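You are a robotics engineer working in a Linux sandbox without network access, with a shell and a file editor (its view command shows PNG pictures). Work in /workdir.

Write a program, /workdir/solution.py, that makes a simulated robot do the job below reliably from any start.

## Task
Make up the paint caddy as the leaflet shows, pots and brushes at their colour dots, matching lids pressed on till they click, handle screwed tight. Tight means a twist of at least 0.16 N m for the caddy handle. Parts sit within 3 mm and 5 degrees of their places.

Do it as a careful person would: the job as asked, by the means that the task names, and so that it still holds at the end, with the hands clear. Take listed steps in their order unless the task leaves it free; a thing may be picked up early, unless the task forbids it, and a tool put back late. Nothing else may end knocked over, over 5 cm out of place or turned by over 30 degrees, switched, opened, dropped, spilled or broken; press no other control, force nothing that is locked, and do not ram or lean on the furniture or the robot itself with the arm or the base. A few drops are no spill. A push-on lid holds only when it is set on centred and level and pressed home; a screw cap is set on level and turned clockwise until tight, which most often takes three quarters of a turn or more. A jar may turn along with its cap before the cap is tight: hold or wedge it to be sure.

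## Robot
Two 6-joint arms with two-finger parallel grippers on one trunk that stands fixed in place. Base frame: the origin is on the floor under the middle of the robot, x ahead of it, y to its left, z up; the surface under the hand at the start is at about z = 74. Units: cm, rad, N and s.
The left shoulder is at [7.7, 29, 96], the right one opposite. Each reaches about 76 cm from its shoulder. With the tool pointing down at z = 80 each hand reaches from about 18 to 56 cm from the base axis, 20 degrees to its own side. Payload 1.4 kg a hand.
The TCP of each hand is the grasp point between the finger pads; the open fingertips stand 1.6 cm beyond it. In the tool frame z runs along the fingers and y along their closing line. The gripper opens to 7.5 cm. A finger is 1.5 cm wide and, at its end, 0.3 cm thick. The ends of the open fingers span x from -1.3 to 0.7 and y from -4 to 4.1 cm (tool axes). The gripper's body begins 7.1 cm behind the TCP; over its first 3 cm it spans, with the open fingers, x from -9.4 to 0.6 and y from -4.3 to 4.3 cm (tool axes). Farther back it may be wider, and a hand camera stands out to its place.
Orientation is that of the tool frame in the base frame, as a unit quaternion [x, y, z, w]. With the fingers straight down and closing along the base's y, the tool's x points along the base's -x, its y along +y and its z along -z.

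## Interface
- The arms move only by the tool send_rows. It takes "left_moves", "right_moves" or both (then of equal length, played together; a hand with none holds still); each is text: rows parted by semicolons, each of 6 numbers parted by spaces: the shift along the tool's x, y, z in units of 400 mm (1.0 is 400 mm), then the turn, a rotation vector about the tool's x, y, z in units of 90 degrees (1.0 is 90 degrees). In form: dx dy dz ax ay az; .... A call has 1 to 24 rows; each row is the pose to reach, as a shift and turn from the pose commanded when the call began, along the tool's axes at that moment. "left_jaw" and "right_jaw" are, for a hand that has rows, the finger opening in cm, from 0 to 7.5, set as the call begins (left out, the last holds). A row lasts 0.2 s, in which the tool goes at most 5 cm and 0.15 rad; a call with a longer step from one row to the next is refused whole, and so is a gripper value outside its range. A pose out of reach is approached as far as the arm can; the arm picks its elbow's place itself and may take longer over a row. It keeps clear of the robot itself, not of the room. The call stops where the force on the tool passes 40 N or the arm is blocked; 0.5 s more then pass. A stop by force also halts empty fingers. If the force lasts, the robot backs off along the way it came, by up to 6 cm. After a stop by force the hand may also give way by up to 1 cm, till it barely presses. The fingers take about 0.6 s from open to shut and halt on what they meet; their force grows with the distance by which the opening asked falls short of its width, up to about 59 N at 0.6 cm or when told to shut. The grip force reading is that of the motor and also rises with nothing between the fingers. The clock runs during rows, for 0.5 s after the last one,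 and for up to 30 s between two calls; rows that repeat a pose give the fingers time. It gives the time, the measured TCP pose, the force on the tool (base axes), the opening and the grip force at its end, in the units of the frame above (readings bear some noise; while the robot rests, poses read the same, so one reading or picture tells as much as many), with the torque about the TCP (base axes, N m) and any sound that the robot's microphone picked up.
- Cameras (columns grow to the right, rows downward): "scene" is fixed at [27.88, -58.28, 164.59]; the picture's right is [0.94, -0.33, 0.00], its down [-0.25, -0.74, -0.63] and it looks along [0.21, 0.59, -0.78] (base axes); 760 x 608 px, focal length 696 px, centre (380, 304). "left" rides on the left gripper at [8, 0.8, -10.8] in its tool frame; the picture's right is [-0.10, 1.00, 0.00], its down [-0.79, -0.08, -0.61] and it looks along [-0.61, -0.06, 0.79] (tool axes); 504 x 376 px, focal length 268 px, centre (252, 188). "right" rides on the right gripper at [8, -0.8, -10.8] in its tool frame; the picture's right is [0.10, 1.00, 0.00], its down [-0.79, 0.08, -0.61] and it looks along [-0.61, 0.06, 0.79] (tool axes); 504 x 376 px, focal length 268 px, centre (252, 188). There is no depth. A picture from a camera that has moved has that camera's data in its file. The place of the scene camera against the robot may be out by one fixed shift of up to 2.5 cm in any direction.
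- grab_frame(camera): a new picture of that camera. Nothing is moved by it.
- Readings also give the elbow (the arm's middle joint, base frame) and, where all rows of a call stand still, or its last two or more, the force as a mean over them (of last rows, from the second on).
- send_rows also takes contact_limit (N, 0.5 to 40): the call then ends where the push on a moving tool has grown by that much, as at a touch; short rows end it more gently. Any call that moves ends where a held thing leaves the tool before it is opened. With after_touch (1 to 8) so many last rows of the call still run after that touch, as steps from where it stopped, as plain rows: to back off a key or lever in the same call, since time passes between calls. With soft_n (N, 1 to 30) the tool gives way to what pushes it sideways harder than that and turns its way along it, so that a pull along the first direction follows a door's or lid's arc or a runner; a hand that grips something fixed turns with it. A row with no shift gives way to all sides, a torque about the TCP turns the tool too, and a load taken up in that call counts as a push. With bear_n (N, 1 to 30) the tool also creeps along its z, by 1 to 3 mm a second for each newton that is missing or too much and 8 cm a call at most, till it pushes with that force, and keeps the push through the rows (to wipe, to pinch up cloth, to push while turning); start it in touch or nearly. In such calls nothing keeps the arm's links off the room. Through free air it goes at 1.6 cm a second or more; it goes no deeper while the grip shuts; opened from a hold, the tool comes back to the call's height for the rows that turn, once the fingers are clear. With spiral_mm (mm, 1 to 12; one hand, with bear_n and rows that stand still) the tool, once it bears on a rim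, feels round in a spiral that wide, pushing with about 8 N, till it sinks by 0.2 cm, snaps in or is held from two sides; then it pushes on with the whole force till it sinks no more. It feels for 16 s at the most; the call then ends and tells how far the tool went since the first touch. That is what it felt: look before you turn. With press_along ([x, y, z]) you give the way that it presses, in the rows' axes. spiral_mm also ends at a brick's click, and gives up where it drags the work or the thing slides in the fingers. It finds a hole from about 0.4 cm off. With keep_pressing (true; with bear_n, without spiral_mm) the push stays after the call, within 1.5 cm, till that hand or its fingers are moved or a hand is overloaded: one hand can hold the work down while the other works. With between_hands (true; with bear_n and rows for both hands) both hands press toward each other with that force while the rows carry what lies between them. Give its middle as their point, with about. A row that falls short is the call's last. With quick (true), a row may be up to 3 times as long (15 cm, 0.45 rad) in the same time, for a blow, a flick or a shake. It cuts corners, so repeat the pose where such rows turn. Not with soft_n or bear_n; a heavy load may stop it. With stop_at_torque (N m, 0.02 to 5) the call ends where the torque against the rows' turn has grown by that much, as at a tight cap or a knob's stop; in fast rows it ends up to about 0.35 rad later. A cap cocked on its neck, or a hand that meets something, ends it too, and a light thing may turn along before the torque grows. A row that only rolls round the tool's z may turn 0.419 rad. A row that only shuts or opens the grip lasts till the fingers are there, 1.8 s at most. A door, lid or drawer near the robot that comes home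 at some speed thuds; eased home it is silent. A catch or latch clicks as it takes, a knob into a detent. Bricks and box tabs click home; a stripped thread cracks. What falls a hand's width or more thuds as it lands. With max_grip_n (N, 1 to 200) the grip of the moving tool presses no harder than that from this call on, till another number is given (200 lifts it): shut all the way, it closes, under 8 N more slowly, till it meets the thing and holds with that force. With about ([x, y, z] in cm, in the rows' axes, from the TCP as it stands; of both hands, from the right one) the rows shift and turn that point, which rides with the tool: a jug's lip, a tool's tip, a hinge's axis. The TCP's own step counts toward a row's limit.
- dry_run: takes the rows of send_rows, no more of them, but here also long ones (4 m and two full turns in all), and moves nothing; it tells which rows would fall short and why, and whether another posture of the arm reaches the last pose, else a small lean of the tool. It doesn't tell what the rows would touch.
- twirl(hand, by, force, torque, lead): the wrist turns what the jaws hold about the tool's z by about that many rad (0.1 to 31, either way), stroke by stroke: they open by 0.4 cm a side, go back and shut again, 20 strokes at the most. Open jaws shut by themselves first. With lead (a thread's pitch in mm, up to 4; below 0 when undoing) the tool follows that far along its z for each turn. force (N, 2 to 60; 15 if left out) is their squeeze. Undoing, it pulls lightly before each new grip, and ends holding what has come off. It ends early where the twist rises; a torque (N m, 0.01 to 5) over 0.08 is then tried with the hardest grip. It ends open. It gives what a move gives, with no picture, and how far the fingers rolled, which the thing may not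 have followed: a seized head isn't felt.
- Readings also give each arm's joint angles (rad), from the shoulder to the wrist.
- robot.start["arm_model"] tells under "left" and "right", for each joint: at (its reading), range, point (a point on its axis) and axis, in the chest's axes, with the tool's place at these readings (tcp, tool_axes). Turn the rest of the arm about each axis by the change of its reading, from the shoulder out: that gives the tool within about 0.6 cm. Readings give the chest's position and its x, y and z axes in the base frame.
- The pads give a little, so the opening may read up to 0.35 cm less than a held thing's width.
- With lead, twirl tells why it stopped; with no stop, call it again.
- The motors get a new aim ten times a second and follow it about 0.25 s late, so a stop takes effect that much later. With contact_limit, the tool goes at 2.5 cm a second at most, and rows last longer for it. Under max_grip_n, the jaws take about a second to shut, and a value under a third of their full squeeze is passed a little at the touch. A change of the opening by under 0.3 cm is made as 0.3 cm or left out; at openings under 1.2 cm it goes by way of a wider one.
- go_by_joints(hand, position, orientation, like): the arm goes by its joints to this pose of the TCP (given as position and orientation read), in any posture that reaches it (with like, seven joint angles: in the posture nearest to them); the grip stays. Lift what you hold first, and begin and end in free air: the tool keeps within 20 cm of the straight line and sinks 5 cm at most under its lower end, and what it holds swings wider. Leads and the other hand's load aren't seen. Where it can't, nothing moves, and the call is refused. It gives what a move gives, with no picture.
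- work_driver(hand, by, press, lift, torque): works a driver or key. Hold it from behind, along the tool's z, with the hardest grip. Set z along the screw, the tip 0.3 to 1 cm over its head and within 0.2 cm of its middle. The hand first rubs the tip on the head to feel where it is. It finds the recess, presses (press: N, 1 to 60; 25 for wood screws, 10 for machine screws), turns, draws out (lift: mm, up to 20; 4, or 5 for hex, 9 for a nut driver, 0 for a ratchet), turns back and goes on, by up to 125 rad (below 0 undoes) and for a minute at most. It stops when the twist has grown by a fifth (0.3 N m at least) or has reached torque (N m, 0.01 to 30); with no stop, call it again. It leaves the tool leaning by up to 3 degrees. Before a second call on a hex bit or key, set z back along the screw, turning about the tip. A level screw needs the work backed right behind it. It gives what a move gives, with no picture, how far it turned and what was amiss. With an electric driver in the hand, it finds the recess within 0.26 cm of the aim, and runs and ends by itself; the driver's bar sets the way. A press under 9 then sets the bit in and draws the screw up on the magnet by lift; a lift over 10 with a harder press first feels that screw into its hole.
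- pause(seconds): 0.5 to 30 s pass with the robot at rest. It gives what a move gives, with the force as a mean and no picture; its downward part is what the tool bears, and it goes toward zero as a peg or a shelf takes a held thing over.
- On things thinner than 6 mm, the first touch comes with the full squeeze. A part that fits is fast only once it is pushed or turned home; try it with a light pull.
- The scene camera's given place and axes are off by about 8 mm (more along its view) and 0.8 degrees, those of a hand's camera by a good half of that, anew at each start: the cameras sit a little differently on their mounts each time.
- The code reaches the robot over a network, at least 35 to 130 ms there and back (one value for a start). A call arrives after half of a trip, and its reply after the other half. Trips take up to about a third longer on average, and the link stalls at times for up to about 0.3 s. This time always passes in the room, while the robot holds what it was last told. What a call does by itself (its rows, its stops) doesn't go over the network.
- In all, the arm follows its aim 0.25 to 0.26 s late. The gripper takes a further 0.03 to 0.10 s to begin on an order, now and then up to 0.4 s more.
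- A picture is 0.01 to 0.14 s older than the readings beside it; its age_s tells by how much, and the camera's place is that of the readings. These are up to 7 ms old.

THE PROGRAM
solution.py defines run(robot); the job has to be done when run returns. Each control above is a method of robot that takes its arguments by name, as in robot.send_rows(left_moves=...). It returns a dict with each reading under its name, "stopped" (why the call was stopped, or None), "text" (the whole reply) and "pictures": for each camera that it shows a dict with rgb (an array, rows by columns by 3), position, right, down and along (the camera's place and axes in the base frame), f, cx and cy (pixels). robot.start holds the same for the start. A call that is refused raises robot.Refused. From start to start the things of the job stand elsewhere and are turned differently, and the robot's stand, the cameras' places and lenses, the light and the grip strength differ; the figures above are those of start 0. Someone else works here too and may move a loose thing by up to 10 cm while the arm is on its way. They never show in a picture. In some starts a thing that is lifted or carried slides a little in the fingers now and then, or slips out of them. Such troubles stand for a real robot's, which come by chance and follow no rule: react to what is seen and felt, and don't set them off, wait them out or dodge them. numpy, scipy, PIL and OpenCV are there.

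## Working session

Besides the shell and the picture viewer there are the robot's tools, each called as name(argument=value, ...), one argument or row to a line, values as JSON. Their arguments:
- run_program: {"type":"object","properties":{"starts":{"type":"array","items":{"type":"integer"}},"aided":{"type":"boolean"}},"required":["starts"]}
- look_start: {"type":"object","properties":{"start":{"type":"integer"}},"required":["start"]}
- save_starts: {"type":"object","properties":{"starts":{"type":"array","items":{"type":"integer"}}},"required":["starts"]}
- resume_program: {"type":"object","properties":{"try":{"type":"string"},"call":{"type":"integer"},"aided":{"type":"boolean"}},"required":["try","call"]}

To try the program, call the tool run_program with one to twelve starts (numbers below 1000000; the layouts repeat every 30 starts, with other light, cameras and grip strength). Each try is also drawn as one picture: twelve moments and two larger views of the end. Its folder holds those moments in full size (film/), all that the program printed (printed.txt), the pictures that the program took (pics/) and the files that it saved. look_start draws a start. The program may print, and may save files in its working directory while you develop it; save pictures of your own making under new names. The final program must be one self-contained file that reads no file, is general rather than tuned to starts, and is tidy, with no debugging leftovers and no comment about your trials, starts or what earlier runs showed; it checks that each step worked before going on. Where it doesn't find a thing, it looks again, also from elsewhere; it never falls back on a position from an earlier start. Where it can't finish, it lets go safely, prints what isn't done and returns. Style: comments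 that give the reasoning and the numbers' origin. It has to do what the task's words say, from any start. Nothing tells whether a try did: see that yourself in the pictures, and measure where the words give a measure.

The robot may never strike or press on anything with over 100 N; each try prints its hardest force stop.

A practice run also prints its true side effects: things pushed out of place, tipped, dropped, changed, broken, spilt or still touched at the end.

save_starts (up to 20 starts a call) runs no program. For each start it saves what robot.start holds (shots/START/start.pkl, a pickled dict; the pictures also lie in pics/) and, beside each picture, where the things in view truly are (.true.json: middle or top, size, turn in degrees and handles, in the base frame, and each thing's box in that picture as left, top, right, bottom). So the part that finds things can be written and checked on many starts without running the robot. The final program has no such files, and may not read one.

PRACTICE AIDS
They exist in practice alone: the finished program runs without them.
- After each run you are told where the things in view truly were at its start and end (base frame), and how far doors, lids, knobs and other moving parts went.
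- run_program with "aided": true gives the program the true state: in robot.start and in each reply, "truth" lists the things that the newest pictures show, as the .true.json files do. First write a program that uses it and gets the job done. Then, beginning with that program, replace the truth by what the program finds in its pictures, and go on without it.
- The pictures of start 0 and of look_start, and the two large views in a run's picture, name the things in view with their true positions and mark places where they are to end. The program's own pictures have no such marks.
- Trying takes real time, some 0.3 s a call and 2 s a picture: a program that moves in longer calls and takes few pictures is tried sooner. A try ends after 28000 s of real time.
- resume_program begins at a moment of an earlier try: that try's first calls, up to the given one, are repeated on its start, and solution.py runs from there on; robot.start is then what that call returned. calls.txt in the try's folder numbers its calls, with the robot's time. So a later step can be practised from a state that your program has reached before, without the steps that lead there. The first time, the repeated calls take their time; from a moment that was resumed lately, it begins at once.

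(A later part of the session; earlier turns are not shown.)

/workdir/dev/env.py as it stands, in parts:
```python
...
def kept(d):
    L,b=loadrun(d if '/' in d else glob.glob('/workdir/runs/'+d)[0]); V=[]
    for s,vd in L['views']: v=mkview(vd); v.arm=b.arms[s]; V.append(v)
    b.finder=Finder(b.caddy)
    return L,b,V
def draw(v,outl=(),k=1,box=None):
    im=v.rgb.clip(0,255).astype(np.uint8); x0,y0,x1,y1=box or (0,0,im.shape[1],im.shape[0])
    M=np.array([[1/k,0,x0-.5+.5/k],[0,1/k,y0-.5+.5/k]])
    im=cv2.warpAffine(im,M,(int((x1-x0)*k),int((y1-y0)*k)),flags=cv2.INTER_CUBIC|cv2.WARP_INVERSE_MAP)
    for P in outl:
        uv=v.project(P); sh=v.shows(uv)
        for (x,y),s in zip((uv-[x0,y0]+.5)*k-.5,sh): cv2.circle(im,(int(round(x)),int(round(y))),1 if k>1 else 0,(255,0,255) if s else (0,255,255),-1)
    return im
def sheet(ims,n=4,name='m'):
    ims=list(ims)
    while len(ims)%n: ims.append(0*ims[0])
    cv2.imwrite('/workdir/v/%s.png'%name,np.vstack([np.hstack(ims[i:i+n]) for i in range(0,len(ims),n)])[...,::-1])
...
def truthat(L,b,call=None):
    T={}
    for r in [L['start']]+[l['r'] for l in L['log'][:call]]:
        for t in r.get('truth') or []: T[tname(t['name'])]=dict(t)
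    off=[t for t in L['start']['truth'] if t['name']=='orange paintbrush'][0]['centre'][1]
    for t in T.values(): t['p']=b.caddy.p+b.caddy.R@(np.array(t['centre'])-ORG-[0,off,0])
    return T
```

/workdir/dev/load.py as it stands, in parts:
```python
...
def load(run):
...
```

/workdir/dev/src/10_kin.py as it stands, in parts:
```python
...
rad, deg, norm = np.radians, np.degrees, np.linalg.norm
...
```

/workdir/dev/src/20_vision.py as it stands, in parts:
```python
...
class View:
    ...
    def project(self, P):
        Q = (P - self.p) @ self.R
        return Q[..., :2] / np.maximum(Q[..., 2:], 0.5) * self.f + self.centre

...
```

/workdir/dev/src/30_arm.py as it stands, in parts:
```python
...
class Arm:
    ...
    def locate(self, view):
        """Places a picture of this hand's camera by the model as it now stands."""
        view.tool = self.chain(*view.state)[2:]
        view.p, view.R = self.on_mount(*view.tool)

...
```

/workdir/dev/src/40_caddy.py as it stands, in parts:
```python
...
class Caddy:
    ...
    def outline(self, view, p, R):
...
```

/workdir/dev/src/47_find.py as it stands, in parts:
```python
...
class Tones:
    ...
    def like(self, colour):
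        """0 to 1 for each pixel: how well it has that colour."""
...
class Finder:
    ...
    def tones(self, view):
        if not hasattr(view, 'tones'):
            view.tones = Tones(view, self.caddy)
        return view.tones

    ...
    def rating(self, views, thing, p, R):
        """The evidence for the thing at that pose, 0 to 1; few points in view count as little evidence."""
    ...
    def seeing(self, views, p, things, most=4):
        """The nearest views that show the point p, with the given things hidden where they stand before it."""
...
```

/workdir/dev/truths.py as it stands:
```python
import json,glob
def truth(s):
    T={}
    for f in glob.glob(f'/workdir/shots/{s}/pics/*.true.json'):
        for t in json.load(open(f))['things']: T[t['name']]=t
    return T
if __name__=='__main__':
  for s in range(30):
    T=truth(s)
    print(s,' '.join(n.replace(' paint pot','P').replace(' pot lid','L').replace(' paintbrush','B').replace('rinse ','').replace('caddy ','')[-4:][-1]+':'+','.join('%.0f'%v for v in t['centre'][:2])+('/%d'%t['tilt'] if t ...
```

```bash
cd /workdir/dev; cat expE.py expC.py expD.py t31.py ed.py
```

```text
DEBUG=1
import os
def seat(b,key,xy,z):
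    th=b.things[key]; th.p=b.caddy.at(xy,z); th.R=np.eye(3)
def lids(b,robot,offs):
    for c,xy,o in zip(PAINTS,WELLS,offs):
        th=b.things['pot',c]
        h=bring(b,robot,th,(b.caddy.at(xy,DECK+.8),b.caddy.R),10); a=h.arm
        b.sink(a,xy,h.end,1.86)
        b.let_go(a); b.look(a); tell(b,robot,('pot',c),xy); seat(b,('pot',c),xy,DECK)
    for c,xy,o in zip(PAINTS,WELLS,offs):
        th=b.things['lid',c]
        h=bring(b,robot,th,(b.caddy.at(xy,80.25),b.caddy.R),0); a=h.arm
        b.cap(a,xy,h.end,o)
        b.let_go(a); b.look(a); tell(b,robot,('lid',c),xy); seat(b,('lid',c),xy,80.25)
def over(b,robot,a,xy,top,az,heights=(2.0,0.5)):
    th=a.load; half=th.shape.half; R=b.caddy.R@rot('z',rad(az)); o=b.other(a); foot=np.array([0,0,-half])
    def tool(c,h): return a.tool_for(c.at(xy,top+h+half),R)
    b.travel(a,a.path(*tool(b.caddy,heights[0])))
    target=b.caddy.at(xy,top+.5); head=deg(np.arctan2(R[1,0],R[0,0])); radial=deg(np.arctan2(*(target-o.kin.base)[1::-1]))
    sw=np.clip(min((head+90-radial,head-90-radial),key=lambda x:abs((x+180)%360-180)),-40,40)
    b.travel(o,b.viewpoint(o,target,20,50,sw,hiding=b.loose()),0)
    for h in heights[1:]+heights[-1:]:
        v=b.look(a); s=b.look(o); b.feel(a,v); b.feel(a,v,s); tell(b,robot,(th.kind,th.colour),xy)
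        p,ax=a.load_pose(); print('  foot',((p+ax@foot-v.caddy.at(xy,top))@R).round(2),deg(rotvec(R.T@ax)).round(1),'mid',v.caddy.local(p)-np.r_[xy,0])
        a.move(a.line(*tool(v.caddy,h)))
        a.trim(th.held[0]+th.held[1]@foot,v.caddy.at(xy),0.05)
    def where():
        p,ax=a.load_pose(); return ((p+ax@foot-v.caddy.at(xy,top))@R).round(2),deg(rotvec(R.T@ax)).round(1),np.round(a.reply[a.side+'_force']),np.array(a.reply[a.side+'_moment'])
    print('  over',*where())
    return v.caddy,R,tool,where,th.held[0]+th.held[1]@foot
def brushes(b,robot):
    for c,xy in zip(BRUSHES,HOLES):
        th=b.things['brush',c]
        h=bring(b,robot,th,(b.caddy.at(xy,DECK-1.5+8.4),b.caddy.R),0); a=h.arm
        cad,R,tool,where,point=over(b,robot,a,xy,DECK,h.end)
        for hs,f in (((.3,.1,-.1,-.3),1),((-.5,-.8,-1),1.5),((-1.3,-1.6,-1.9),2)):
            a.press(np.array([a.path(*tool(cad,x)) for x in hs]),point,-f*UP); print('  in',*where())
            b.look(b.other(a)); tell(b,robot,('brush',c),xy)
        b.let_go(a); b.look(b.other(a)); tell(b,robot,('brush',c),xy); seat(b,('brush',c),xy,84)
def beaker(b,robot):
    th=b.things['beaker','grey']; xy=BEAKER_WELL
    h=bring(b,robot,th,(b.caddy.at(xy,DECK+2),b.caddy.R),10); a=h.arm
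    b.sink(a,xy,h.end,2.55); b.let_go(a); b.look(a); tell(b,robot,('beaker','grey'),xy); seat(b,('beaker','grey'),xy,79.5)
def handle(b,robot):
    th=b.things['handle','brown']; xy=STUD; a=b.arms['left']
    b.travel(a,b.viewpoint(a,th.p,24,40)); v=b.look(a); b.travel(a,b.viewpoint(a,th.p,24,40,-35)); v2=b.look(a)
    r,f=b.finder.candidates([v,v2],th,th.p,8,[])[0]; th.p,th.R=f.p,f.R; print('handle',r,th.p,th.R[:,2])
    for _ in range(4):
        h=plan(list(b.arms.values()),th,(b.caddy.at(xy,DECK+5.35),b.caddy.R),0,b.fixtures()+b.loose([th]),lambda:b.rests(th)); a=h.arm
        b.park(b.other(a)); b.pick(a,th,h.lean,h.start)
        if h.last: break
        b.set_down(a,h.p,h.R,h.end)
    cad,R,tool,where,point=over(b,robot,a,xy,DECK+1.4,h.end)
    for hs,f in (((.3,.1,-.1,-.3),1),((-.5,-.8,-1),2),((-1.2,-1.4,-1.4),4)):
        a.press(np.array([a.path(*tool(cad,x)) for x in hs]),point,-f*UP); print('  in',*where())
        b.look(b.other(a)); tell(b,robot,('handle','brown'),xy)
    az=np.arange(h.end+90,h.end-91,-5.0)
    def at(z,h): return a.readings_for(*a.tool_for(cad.at(xy,h),b.caddy.R@rot('z',rad(z))))
    z0=a.load_pose()[0][2]; ok=az[a.kin.margin(np.array([at(z,z0) for z in az]))>.08]; print('range',ok[0],ok[-1],h.end)
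    hi,lo=min(ok[0],h.end+50),max(ok[-1],h.end-50); cur=h.end; total=0
    a.grip(0,max_grip_n=20)
    for stroke in range(14):
        while cur>lo:
            zs=np.arange(cur-2.5,cur-15.1,-2.5); zs=zs[zs>=lo]; total+=cur-zs[-1]; cur=zs[-1]; z0=a.load_pose()[0][2]; a.heard=''
            a.press(np.array([at(z,z0) for z in zs]),point,-3*UP)
            tw=(a.command-a.q-a.lead(np.sign(a.command-a.q)))*a.STIFFNESS
            w=where(); print('  turn',total,cur,w[0],w[1],w[2],w[3],'lag %.1f'%(cur-h.end-w[1][2]),[l for l in a.heard.split('\n') if not l.startswith(('left','right','chest','clock'))] or '')
            if abs(w[3][2])>.6: break
        b.look(b.other(a)); tell(b,robot,('handle','brown'),xy)
        a.relax(); a.grip(4.4); a.send([a.command]*2)
        if cur>lo: break
        a.move(np.array([at(z,z0) for z in np.arange(cur+5,hi+1,5)])); cur=hi
        a.grip(0,max_grip_n=20); a.send([a.command]*3)
    b.let_go(a); b.look(a)
def _run(robot):
    np.set_printoptions(precision=2,suppress=True,linewidth=200)
    robot=Logged(robot); b=Hands(robot); st=int(os.getcwd().split('start')[-1])
    try:
        setup(b,robot)
        if st==0: lids(b,robot,((0,0),(0,0),(.1,0)))
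        if st==6: lids(b,robot,((0,.15),(.25,0),(0,.3)))
        if st==1: beaker(b,robot); brushes(b,robot)
        if st in (10,21): handle(b,robot)
    except Exception:
        import traceback; traceback.print_exc()
    finally: keep(b,robot)
def run(robot):
    import contextlib
    with open('out.txt','w',buffering=1) as f, contextlib.redirect_stdout(f), contextlib.redirect_stderr(f): _run(robot)

DEBUG=1
def run(robot):
    global DEBUG
    np.set_printoptions(precision=2,suppress=True,linewidth=200)
    robot=Logged(robot); b=Hands(robot)
    try:
        setup(b,robot)
        for c,xy in zip(PAINTS,WELLS):
            th=b.things['pot',c]
            h=bring(b,robot,th,(b.caddy.at(xy,DECK+.8),b.caddy.R),10); a=h.arm
            b.sink(a,xy,h.end,1.86)
            b.let_go(a); b.look(a); tell(b,robot,('pot',c),xy); th.p=b.caddy.at(xy,DECK); th.R=np.eye(3)
        DEBUG=1
        for c,xy,o in zip(PAINTS,WELLS,((0,0),(0,0),(.1,0),(0,.15),(.25,0),(0,.3))):
            th=b.things['lid',c]
            h=bring(b,robot,th,(b.caddy.at(xy,80.25),b.caddy.R),0); a=h.arm
            b.cap(a,xy,h.end,o)
            b.let_go(a); b.look(a); tell(b,robot,('lid',c),xy); th.p=b.caddy.at(xy,80.25); th.R=np.eye(3)
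    except Exception:
        import traceback; traceback.print_exc()
    finally: keep(b,robot)

_run=run
def run(robot):
    import contextlib
    with open('out.txt','w') as f, contextlib.redirect_stdout(f), contextlib.redirect_stderr(f): _run(robot)

DEBUG=2
def run(robot):
    np.set_printoptions(precision=2,suppress=True,linewidth=200)
    robot=Logged(robot); b=Hands(robot)
    try:
        b.find_caddy(); a=b.arms['right']; b.calibrate(a); print(a.misfit[35:].reshape(-1,6).round(1)); b.surveyed=True
        b.rack=[Box(b.caddy.at((6.5,-29.4),MAT),b.caddy.R,(-1.5,-6,0),(1.5,6,17))]
        R=aim(40,30); tip=np.array([.7,0,1.6]); p=b.caddy.at((0,-9))-R@tip
        b.travel(a,a.path(p+4*UP,R),0)
        for name,calls in (('one call 12 rows',[np.linspace(0,24,12)]),('one call 24 rows',[np.linspace(0,24,24)]),('3N/call',[[f-1.5,f] for f in range(3,31,3)]),('4N/call',[[f-2,f] for f in range(4,33,4)])):
            a.move(a.line(p+1.5*UP,R)); a.move(a.line(p+.2*UP,R)); print(name)
            try:
                for F in calls:
                    F=np.array(F); a.press(np.tile(a.path(p-.1*UP,R),(len(F),1)),tip,-F[:,None]*UP)
                    print('  ',F[-1],(a.pose()[0]-p).round(2),a.reply['right_force'],'lag %.1f'%norm(a.kin.pose(a.command)[0]-a.kin.pose(a.q)[0]),a.reply['clock'])
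            except Trouble as e: print('  ',e,(a.pose()[0]-p).round(2))
            a.relax(); print('  relaxed',(a.pose()[0]-p).round(2),a.reply['right_force'])
    finally: keep(b,robot)
from env import *
L,b,V=kept(sys.argv[1]); T=truthat(L,b); ims=[]; print(len(T),len(V),[len(a.sightings) for a in b.arms.values()])
for i in eval(sys.argv[2]):
    v=V[i]; v.arm.locate(v); o=[]
    for (k,c),t in T.items():
        if (t['p']-v.p)@v.R[:,2]>5 and t['tilt']<30: o.append(SHAPES[k].outline(v,t['p'],np.eye(3))[0])
    im=draw(v,o)[::-1,::-1].copy(); cv2.putText(im,'%d %s'%(i,v.arm.side),(4,14),0,.5,(255,0,0)); ims.append(im)
sheet(ims)
def sub(f,a,b):
    f='/workdir/dev/src/'+f if not f.startswith('/') else f
    s=open(f).read(); assert s.count(a)==1,(f,a[:60],s.count(a)); open(f,'w').write(s.replace(a,b))
def cut(f,a,z,b):
    """replace from the start of a up to (not including) z"""
    f='/workdir/dev/src/'+f if not f.startswith('/') else f
    s=open(f).read(); assert s.count(a)==1,(f,a[:60],s.count(a)); i=s.index(a); j=s.index(z,i+1) if z else len(s); open(f,'w').write(s[:i]+b+s[j:])
```

View /workdir/start0/pics/000_scene.png

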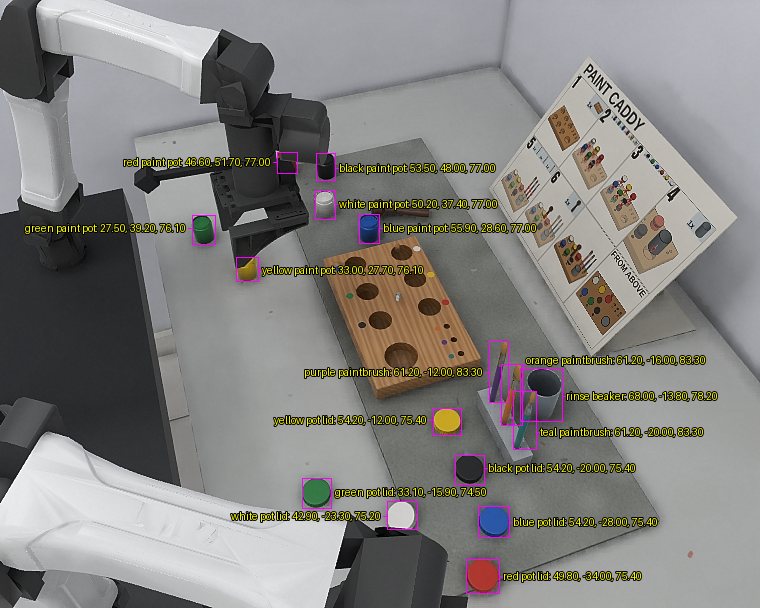

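```bash
cd /workdir/dev; export OMP_NUM_THREADS=1; python t31.py '016_start30' "[18,19,20,21,22,23,6,7,8,9,10,11]"
```

```text
18 24 [10, 12]Traceback (most recent call last):
  File "/workdir/dev/t31.py", line 5, in <module>
    for (k,c),t in T.items():
        ^^^^^
ValueError: too many values to unpack (expected 2)
```

View /workdir/v/m.png

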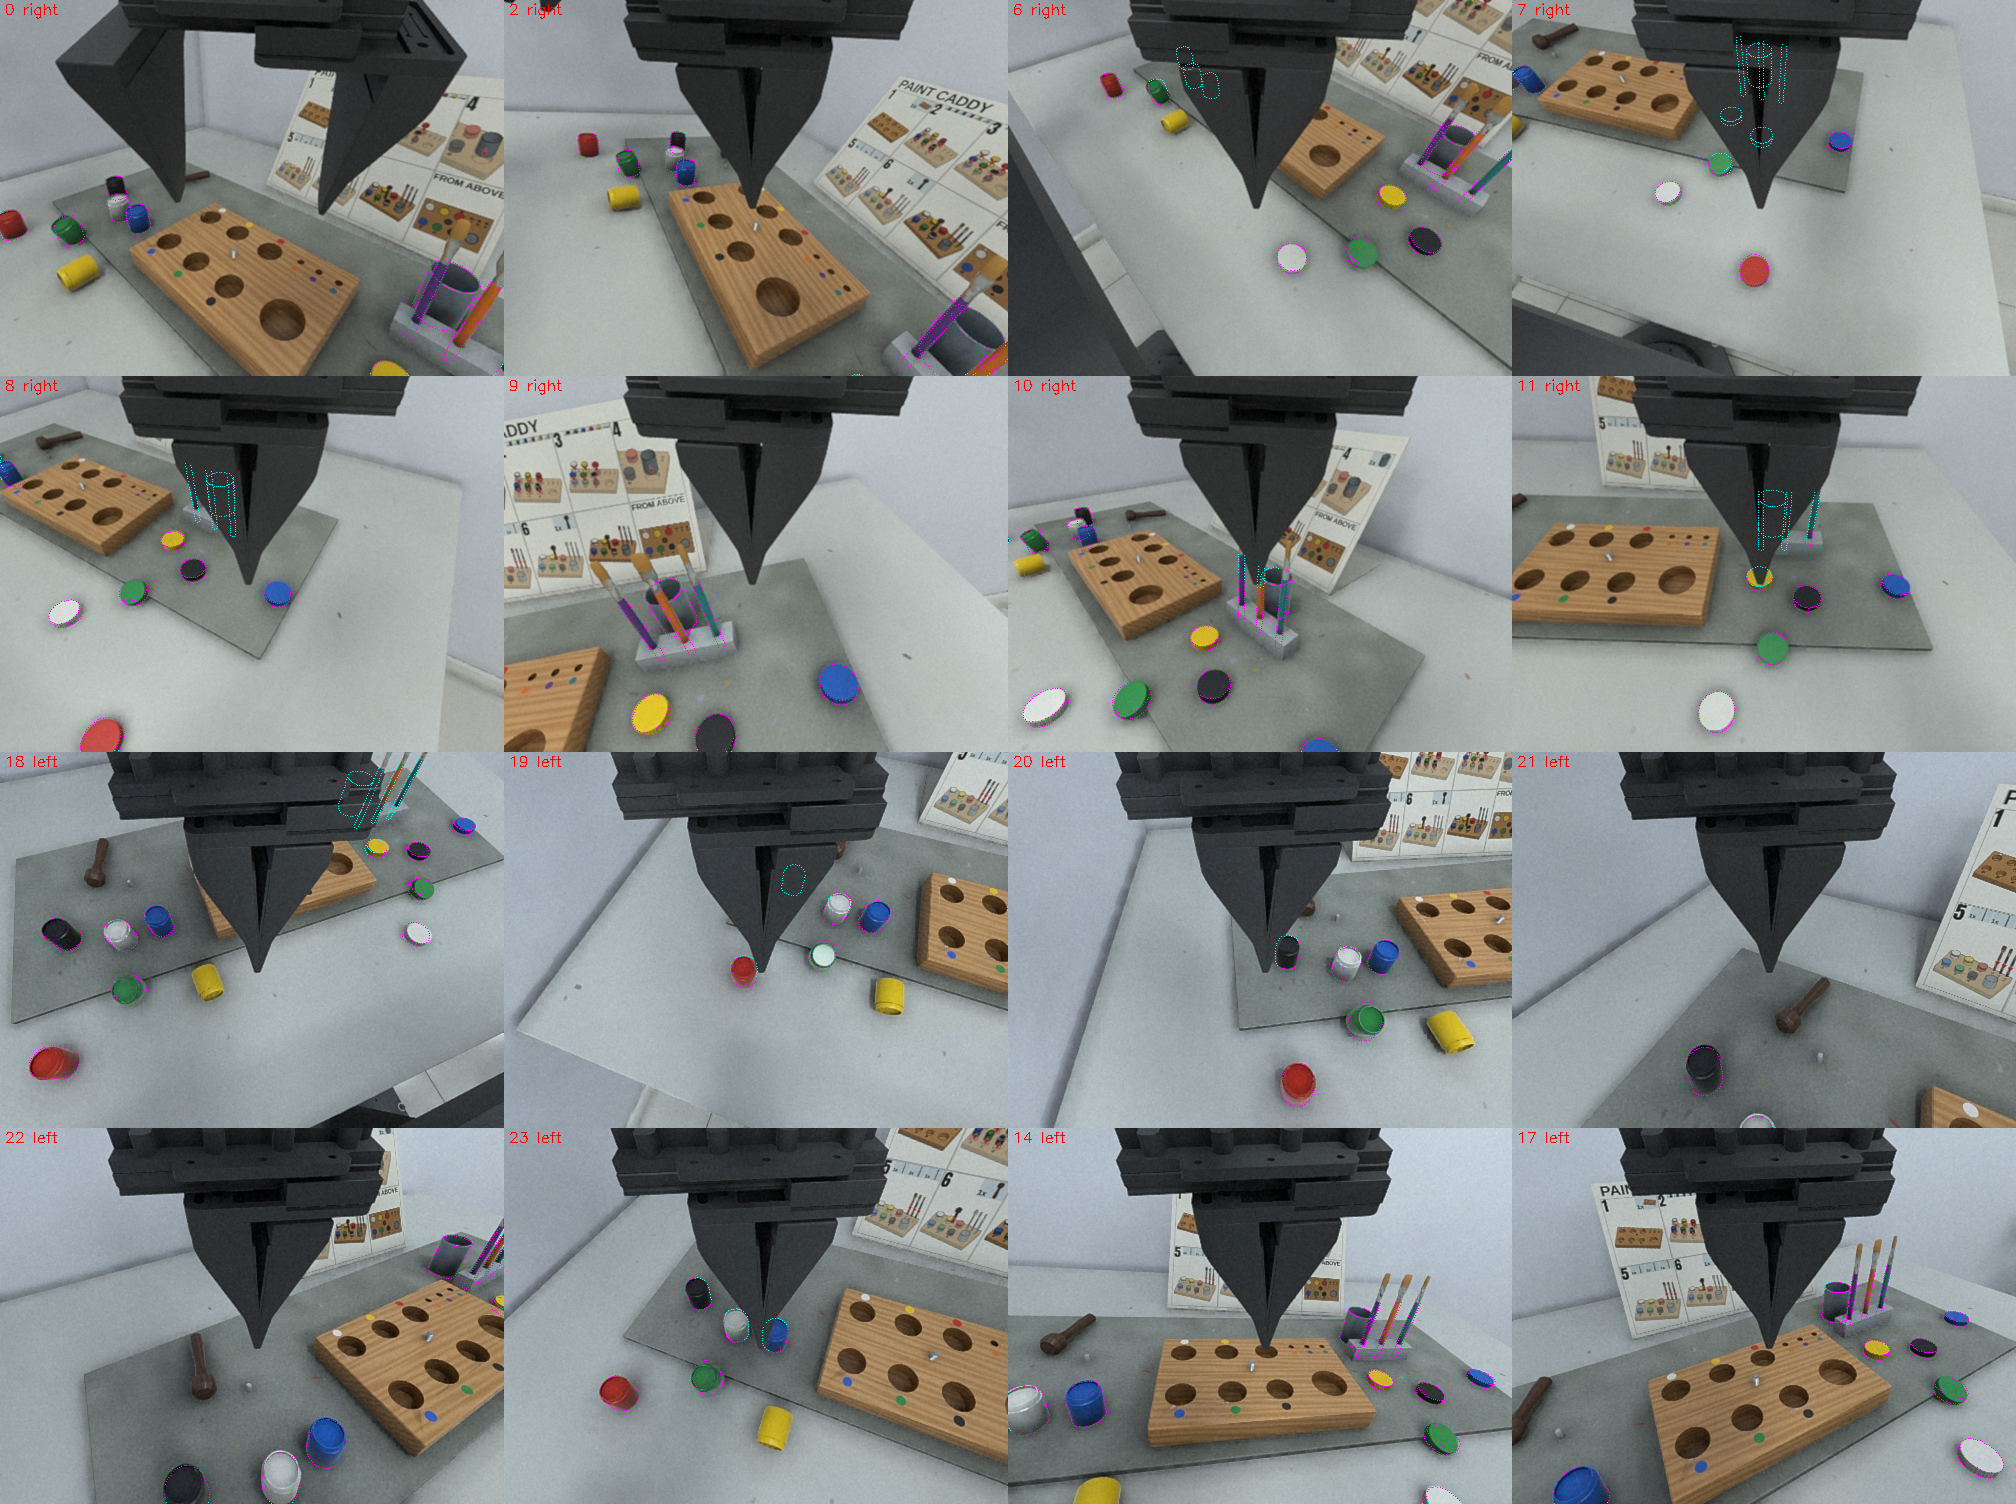

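```bash
cd /workdir/dev; export OMP_NUM_THREADS=1; cat > t33.py <<'E'
from env import *
for d in sorted(glob.glob('/workdir/runs/016*')):
    L,b,V=kept(d); T=truthat(L,b)
    print(d[-7:],len(T),[k for k in T if k not in b.things],[k for k in b.things if k not in T])
print(T)
E
python t33.py | cut -c1-1500
```

```text
start30 18 [('block', 'brown', 'paint')] []
start32 16 [] [('handle', 'brown')]
start33 16 [] [('handle', 'brown')]
start34 17 [] []
start35 16 [] [('handle', 'brown')]
start38 17 [] []
start39 16 [] [('handle', 'brown')]
start40 16 [] [('handle', 'brown')]
start41 17 [] []
start42 16 [] [('handle', 'brown')]
start44 17 [] []
start50 17 [] []
{('pot', 'white'): {'name': 'white paint pot', 'centre': [53.4, 35.8, 77.0], 'size': [3.6, 3.6, 4.2], 'yaw': 101.0, 'tilt': 0, 'foot_top_z': [74.9, 79.1], 'p': array([54.02, 35.34, 77.  ])}, ('pot', 'yellow'): {'name': 'yellow paint pot', 'centre': [44.1, 27.1, 77.0], 'size': [3.6, 3.6, 4.2], 'yaw': -33.0, 'tilt': 0, 'foot_top_z': [74.9, 79.1], 'p': array([45.02, 26.33, 77.  ])}, ('pot', 'red'): {'name': 'red paint pot', 'centre': [39.4, 48.0, 75.8], 'size': [3.6, 3.6, 4.2], 'yaw': -94.0, 'tilt': 90, 'foot_top_z': [73.6, 77.9], 'p': array([39.61, 47.06, 75.8 ])}, ('pot', 'blue'): {'name': 'blue paint pot', 'centre': [54.7, 30.0, 77.0], 'size': [3.6, 3.6, 4.2], 'yaw': -90.0, 'tilt': 0, 'foot_top_z': [74.9, 79.1], 'p': array([55.52, 29.59, 77.  ])}, ('pot', 'green'): {'name': 'green paint pot', 'centre': [30.7, 21.9, 76.1], 'size': [3.6, 3.6, 4.2], 'yaw': -122.0, 'tilt': 0, 'foot_top_z': [74.0, 78.2], 'p': array([31.8 , 20.68, 76.1 ])}, ('pot', 'black'): {'name': 'black paint pot', 'centre': [57.0, 56.7, 75.8], 'size': [3.6, 3.6, 4.2], 'yaw': -4.0, 'tilt': 90, 'foot_top_z': [73.4, 78.2], 'p': array([56.91, 56.35, 75.8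 ])}, ('brush', 'orange'): {'name': 'orange paintbrush', 'centre': [61.2, -16.0, 83.3], 'size': [1.6, 0.9, 16.8], 'yaw': -90.0, 'tilt': 0, 'foot_top_z': [74.9, 91.7], 'p': array([ 63.57, -16.16,  83.3 ])}, ('brush', 'purple'): {'name': 'purple paintbrush', 'centre': [61.2, -12.0, 83.3], 'size': [1.1, 0.9, 16.8], 'yaw': -90.0, 'tilt': 0, 'foot_top_z': [74.9, 91.7], 
```

```bash
cd /workdir/dev; export OMP_NUM_THREADS=1; cat > t33.py <<'E'
from env import *
L,b,V=kept('016_start30')
for i,l in enumerate([dict(r=L['start'])]+L['log']):
    for t in l['r'].get('truth') or []:
        if 'block' in t['name']: print(i,t)
E
python t33.py | cut -c1-600; grep -l block ../shots/*/pics/*.true.json | head; ls ../shots | tr '\n' ' '
```

```text
55 {'name': 'paint caddy block', 'centre': [54.2, 9.0, 77.3], 'size': [28.0, 17.0, 4.8], 'yaw': -90.0, 'tilt': 0, 'foot_top_z': [74.9, 79.7]}
56 {'name': 'paint caddy block', 'centre': [54.2, 9.0, 77.3], 'size': [28.0, 17.0, 4.8], 'yaw': -90.0, 'tilt': 0, 'foot_top_z': [74.9, 79.7]}
57 {'name': 'paint caddy block', 'centre': [54.2, 9.0, 77.3], 'size': [28.0, 17.0, 4.8], 'yaw': -90.0, 'tilt': 0, 'foot_top_z': [74.9, 79.7]}
61 {'name': 'paint caddy block', 'centre': [54.2, 9.0, 77.3], 'size': [28.0, 17.0, 4.8], 'yaw': -90.0, 'tilt': 0, 'foot_top_z': [74.9, 79.7]}
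62 {'name': 'paint caddy block', 'centre': [54.2, 9.0, 77.3], 'size': [28.0, 17.0, 4.8], 'yaw': -90.0, 'tilt': 0, 'foot_top_z': [74.9, 79.7]}
63 {'name': 'paint caddy block', 'centre': [54.2, 9.0, 77.3], 'size': [28.0, 17.0, 4.8], 'yaw': -90.0, 'tilt': 0, 'foot_top_z': [74.9, 79.7]}
0 1 10 11 12 13 14 15 16 17 18 19 2 20 21 22 23 24 25 26 27 28 29 3 30 31 32 33 34 35 36 37 38 39 4 5 6 7 8 9 
```

```bash
cd /workdir/dev; export OMP_NUM_THREADS=1; sed -i "s/for t in r.get('truth') or \[\]: T\[tname(t\['name'\])\]=dict(t)/for t in r.get('truth') or []:\n            if 'block' not in t['name']: T[tname(t['name'])]=dict(t)/" env.py; cat > t34.py <<'E'
from env import *
ims=[]
for run,key in (('016_start30',('pot','red')),('016_start30',('pot','green')),('016_start30',('pot','white')),('016_start33',('pot','white')),('016_start33',('pot','black')),('016_start34',('brush','orange')),('016_start34',('brush','purple')),('016_start35',('brush','teal'))):
    L,b,V=kept(run); T=truthat(L,b); t=T[key]; th=b.things[key]
    for v in V: v.arm.locate(v)
    S=b.finder.seeing(V,t['p'],[])
    for v in S[:4]:
        u,w=v.project(t['p']).astype(int); h=30 if key[0]!='brush' else 60; box=(u-h,w-h,u+h,w+h); k=120/h
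        a=draw(v,[],k,box)
        v2=copy.copy(v); v2.rgb=np.dstack([v.tones.like(key[1])*255]*3)
        c=draw(v2,[th.shape.outline(v,t['p'],np.eye(3))[0]],k,box)
        cv2.putText(a,'%.2f t%d'%(b.finder.rating([v],th,t['p'],np.eye(3)),t['tilt']),(4,14),0,.5,(255,0,0))
        ims+=[a,c]
sheet(ims,8)
E
python t34.py
```

```text
(no output)
```

View /workdir/v/m.png

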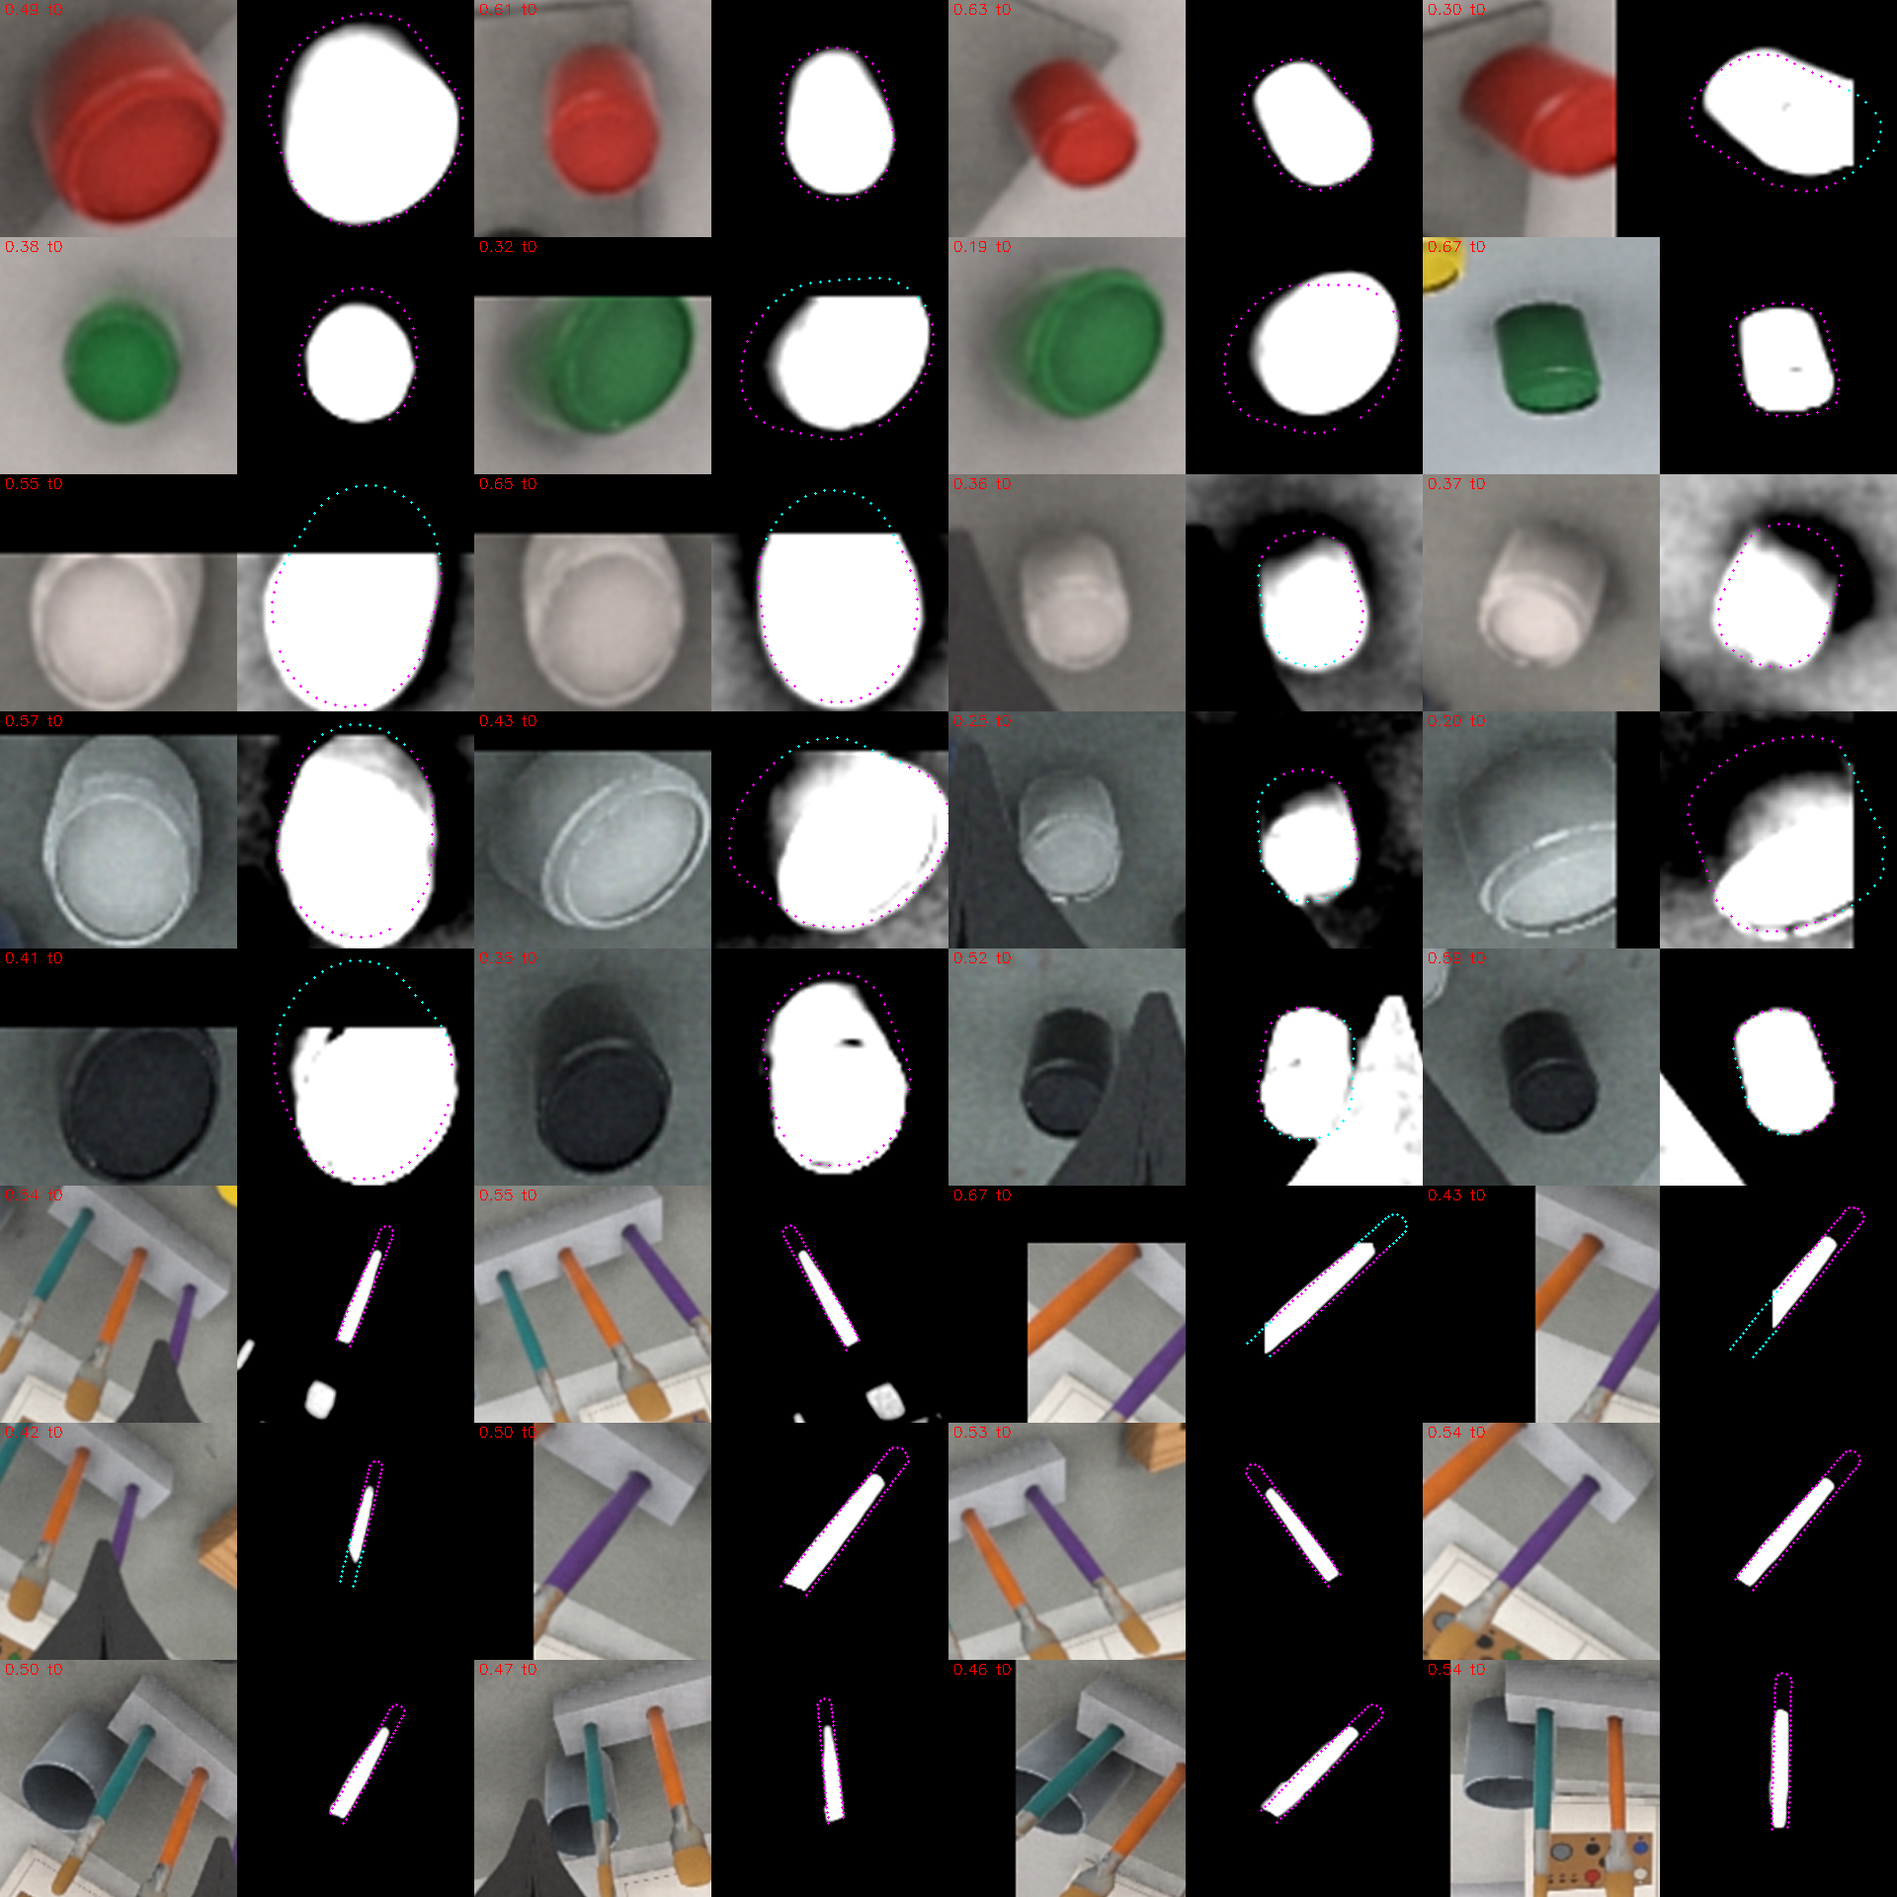

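```bash
cd /workdir/runs; ls | tr '\n' ' '; grep -l MOVED */out.txt */printed.txt 2>/dev/null; cd ../dev; cat > t35.py <<'E'
import pickle,glob,numpy as np
for d in sorted(glob.glob('/workdir/runs/01[1-6]*')):
    try: L=pickle.load(open(d+'/log.pkl','rb'))
    except Exception as e: continue
    last={}; out=[]
    for i,r in enumerate([L['start']]+[l['r'] for l in L['log']]):
        for t in r.get('truth') or []:
            n=t['name']; c=np.array(t['centre'])
            if n in last and np.linalg.norm(c-last[n][1])>1:
                hands=min(np.linalg.norm(np.array(r.get(s+'_position',[0,0,0]))-c) for s in('left','right'))
                if hands>7: out.append('%s %d>%d %s>%s hand %.0f'%(n,last[n][0],i,last[n][1],c,hands))
            last[n]=(i,c)
    print(d[14:],len(L['log']),out)
E
python t35.py | cut -c1-700
```

```text
002_start1 004_start0 005_start0 005_start2 006_start0 007_start0 008_start0 008_start1 009_start0 009_start2 010_start10 010_start13 010_start20 010_start22 010_start23 010_start25 010_start27 010_start28 010_start29 010_start3 010_start4 010_start8 011_start0 011_start1 012_start0 013_start0 014_start0 015_start0 015_start1 015_start21 015_start6 016_start30 016_start32 016_start33 016_start34 016_start35 016_start38 016_start39 016_start40 016_start41 016_start42 016_start44 016_start50 011_start0 157 []
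011_start1 158 ['red paint pot 16>17 [45.6 47.7 77. ]>[52.2 47.2 77. ] hand 10']
012_start0 202 []
013_start0 51 []
014_start0 68 []
015_start0 170 []
015_start1 221 ['black pot lid 115>116 [ 55.3 -21.4  75.4]>[ 56.2 -20.9  75.4] hand 25', 'orange paintbrush 119>120 [60.6  1.  88.7]>[70.9 -0.6 75.4] hand 16', 'purple paintbrush 174>175 [59.4 -3.  83.4]>[59.7 -6.7 78. ] hand 15', 'teal paintbrush 218>219 [60.4 -4.8 84.5]>[61.1 -8.2 77.1] hand 11']
015_start21 345 []
015_start6 169 []
016_start30 81 []
016_start32 77 []
016_start33 77 []
016_start34 77 []
016_start35 77 []
016_start38 77 []
016_start39 77 []
016_start40 77 []
016_start41 81 []
016_start42 77 []
016_start44 77 []
016_start50 81 []
```

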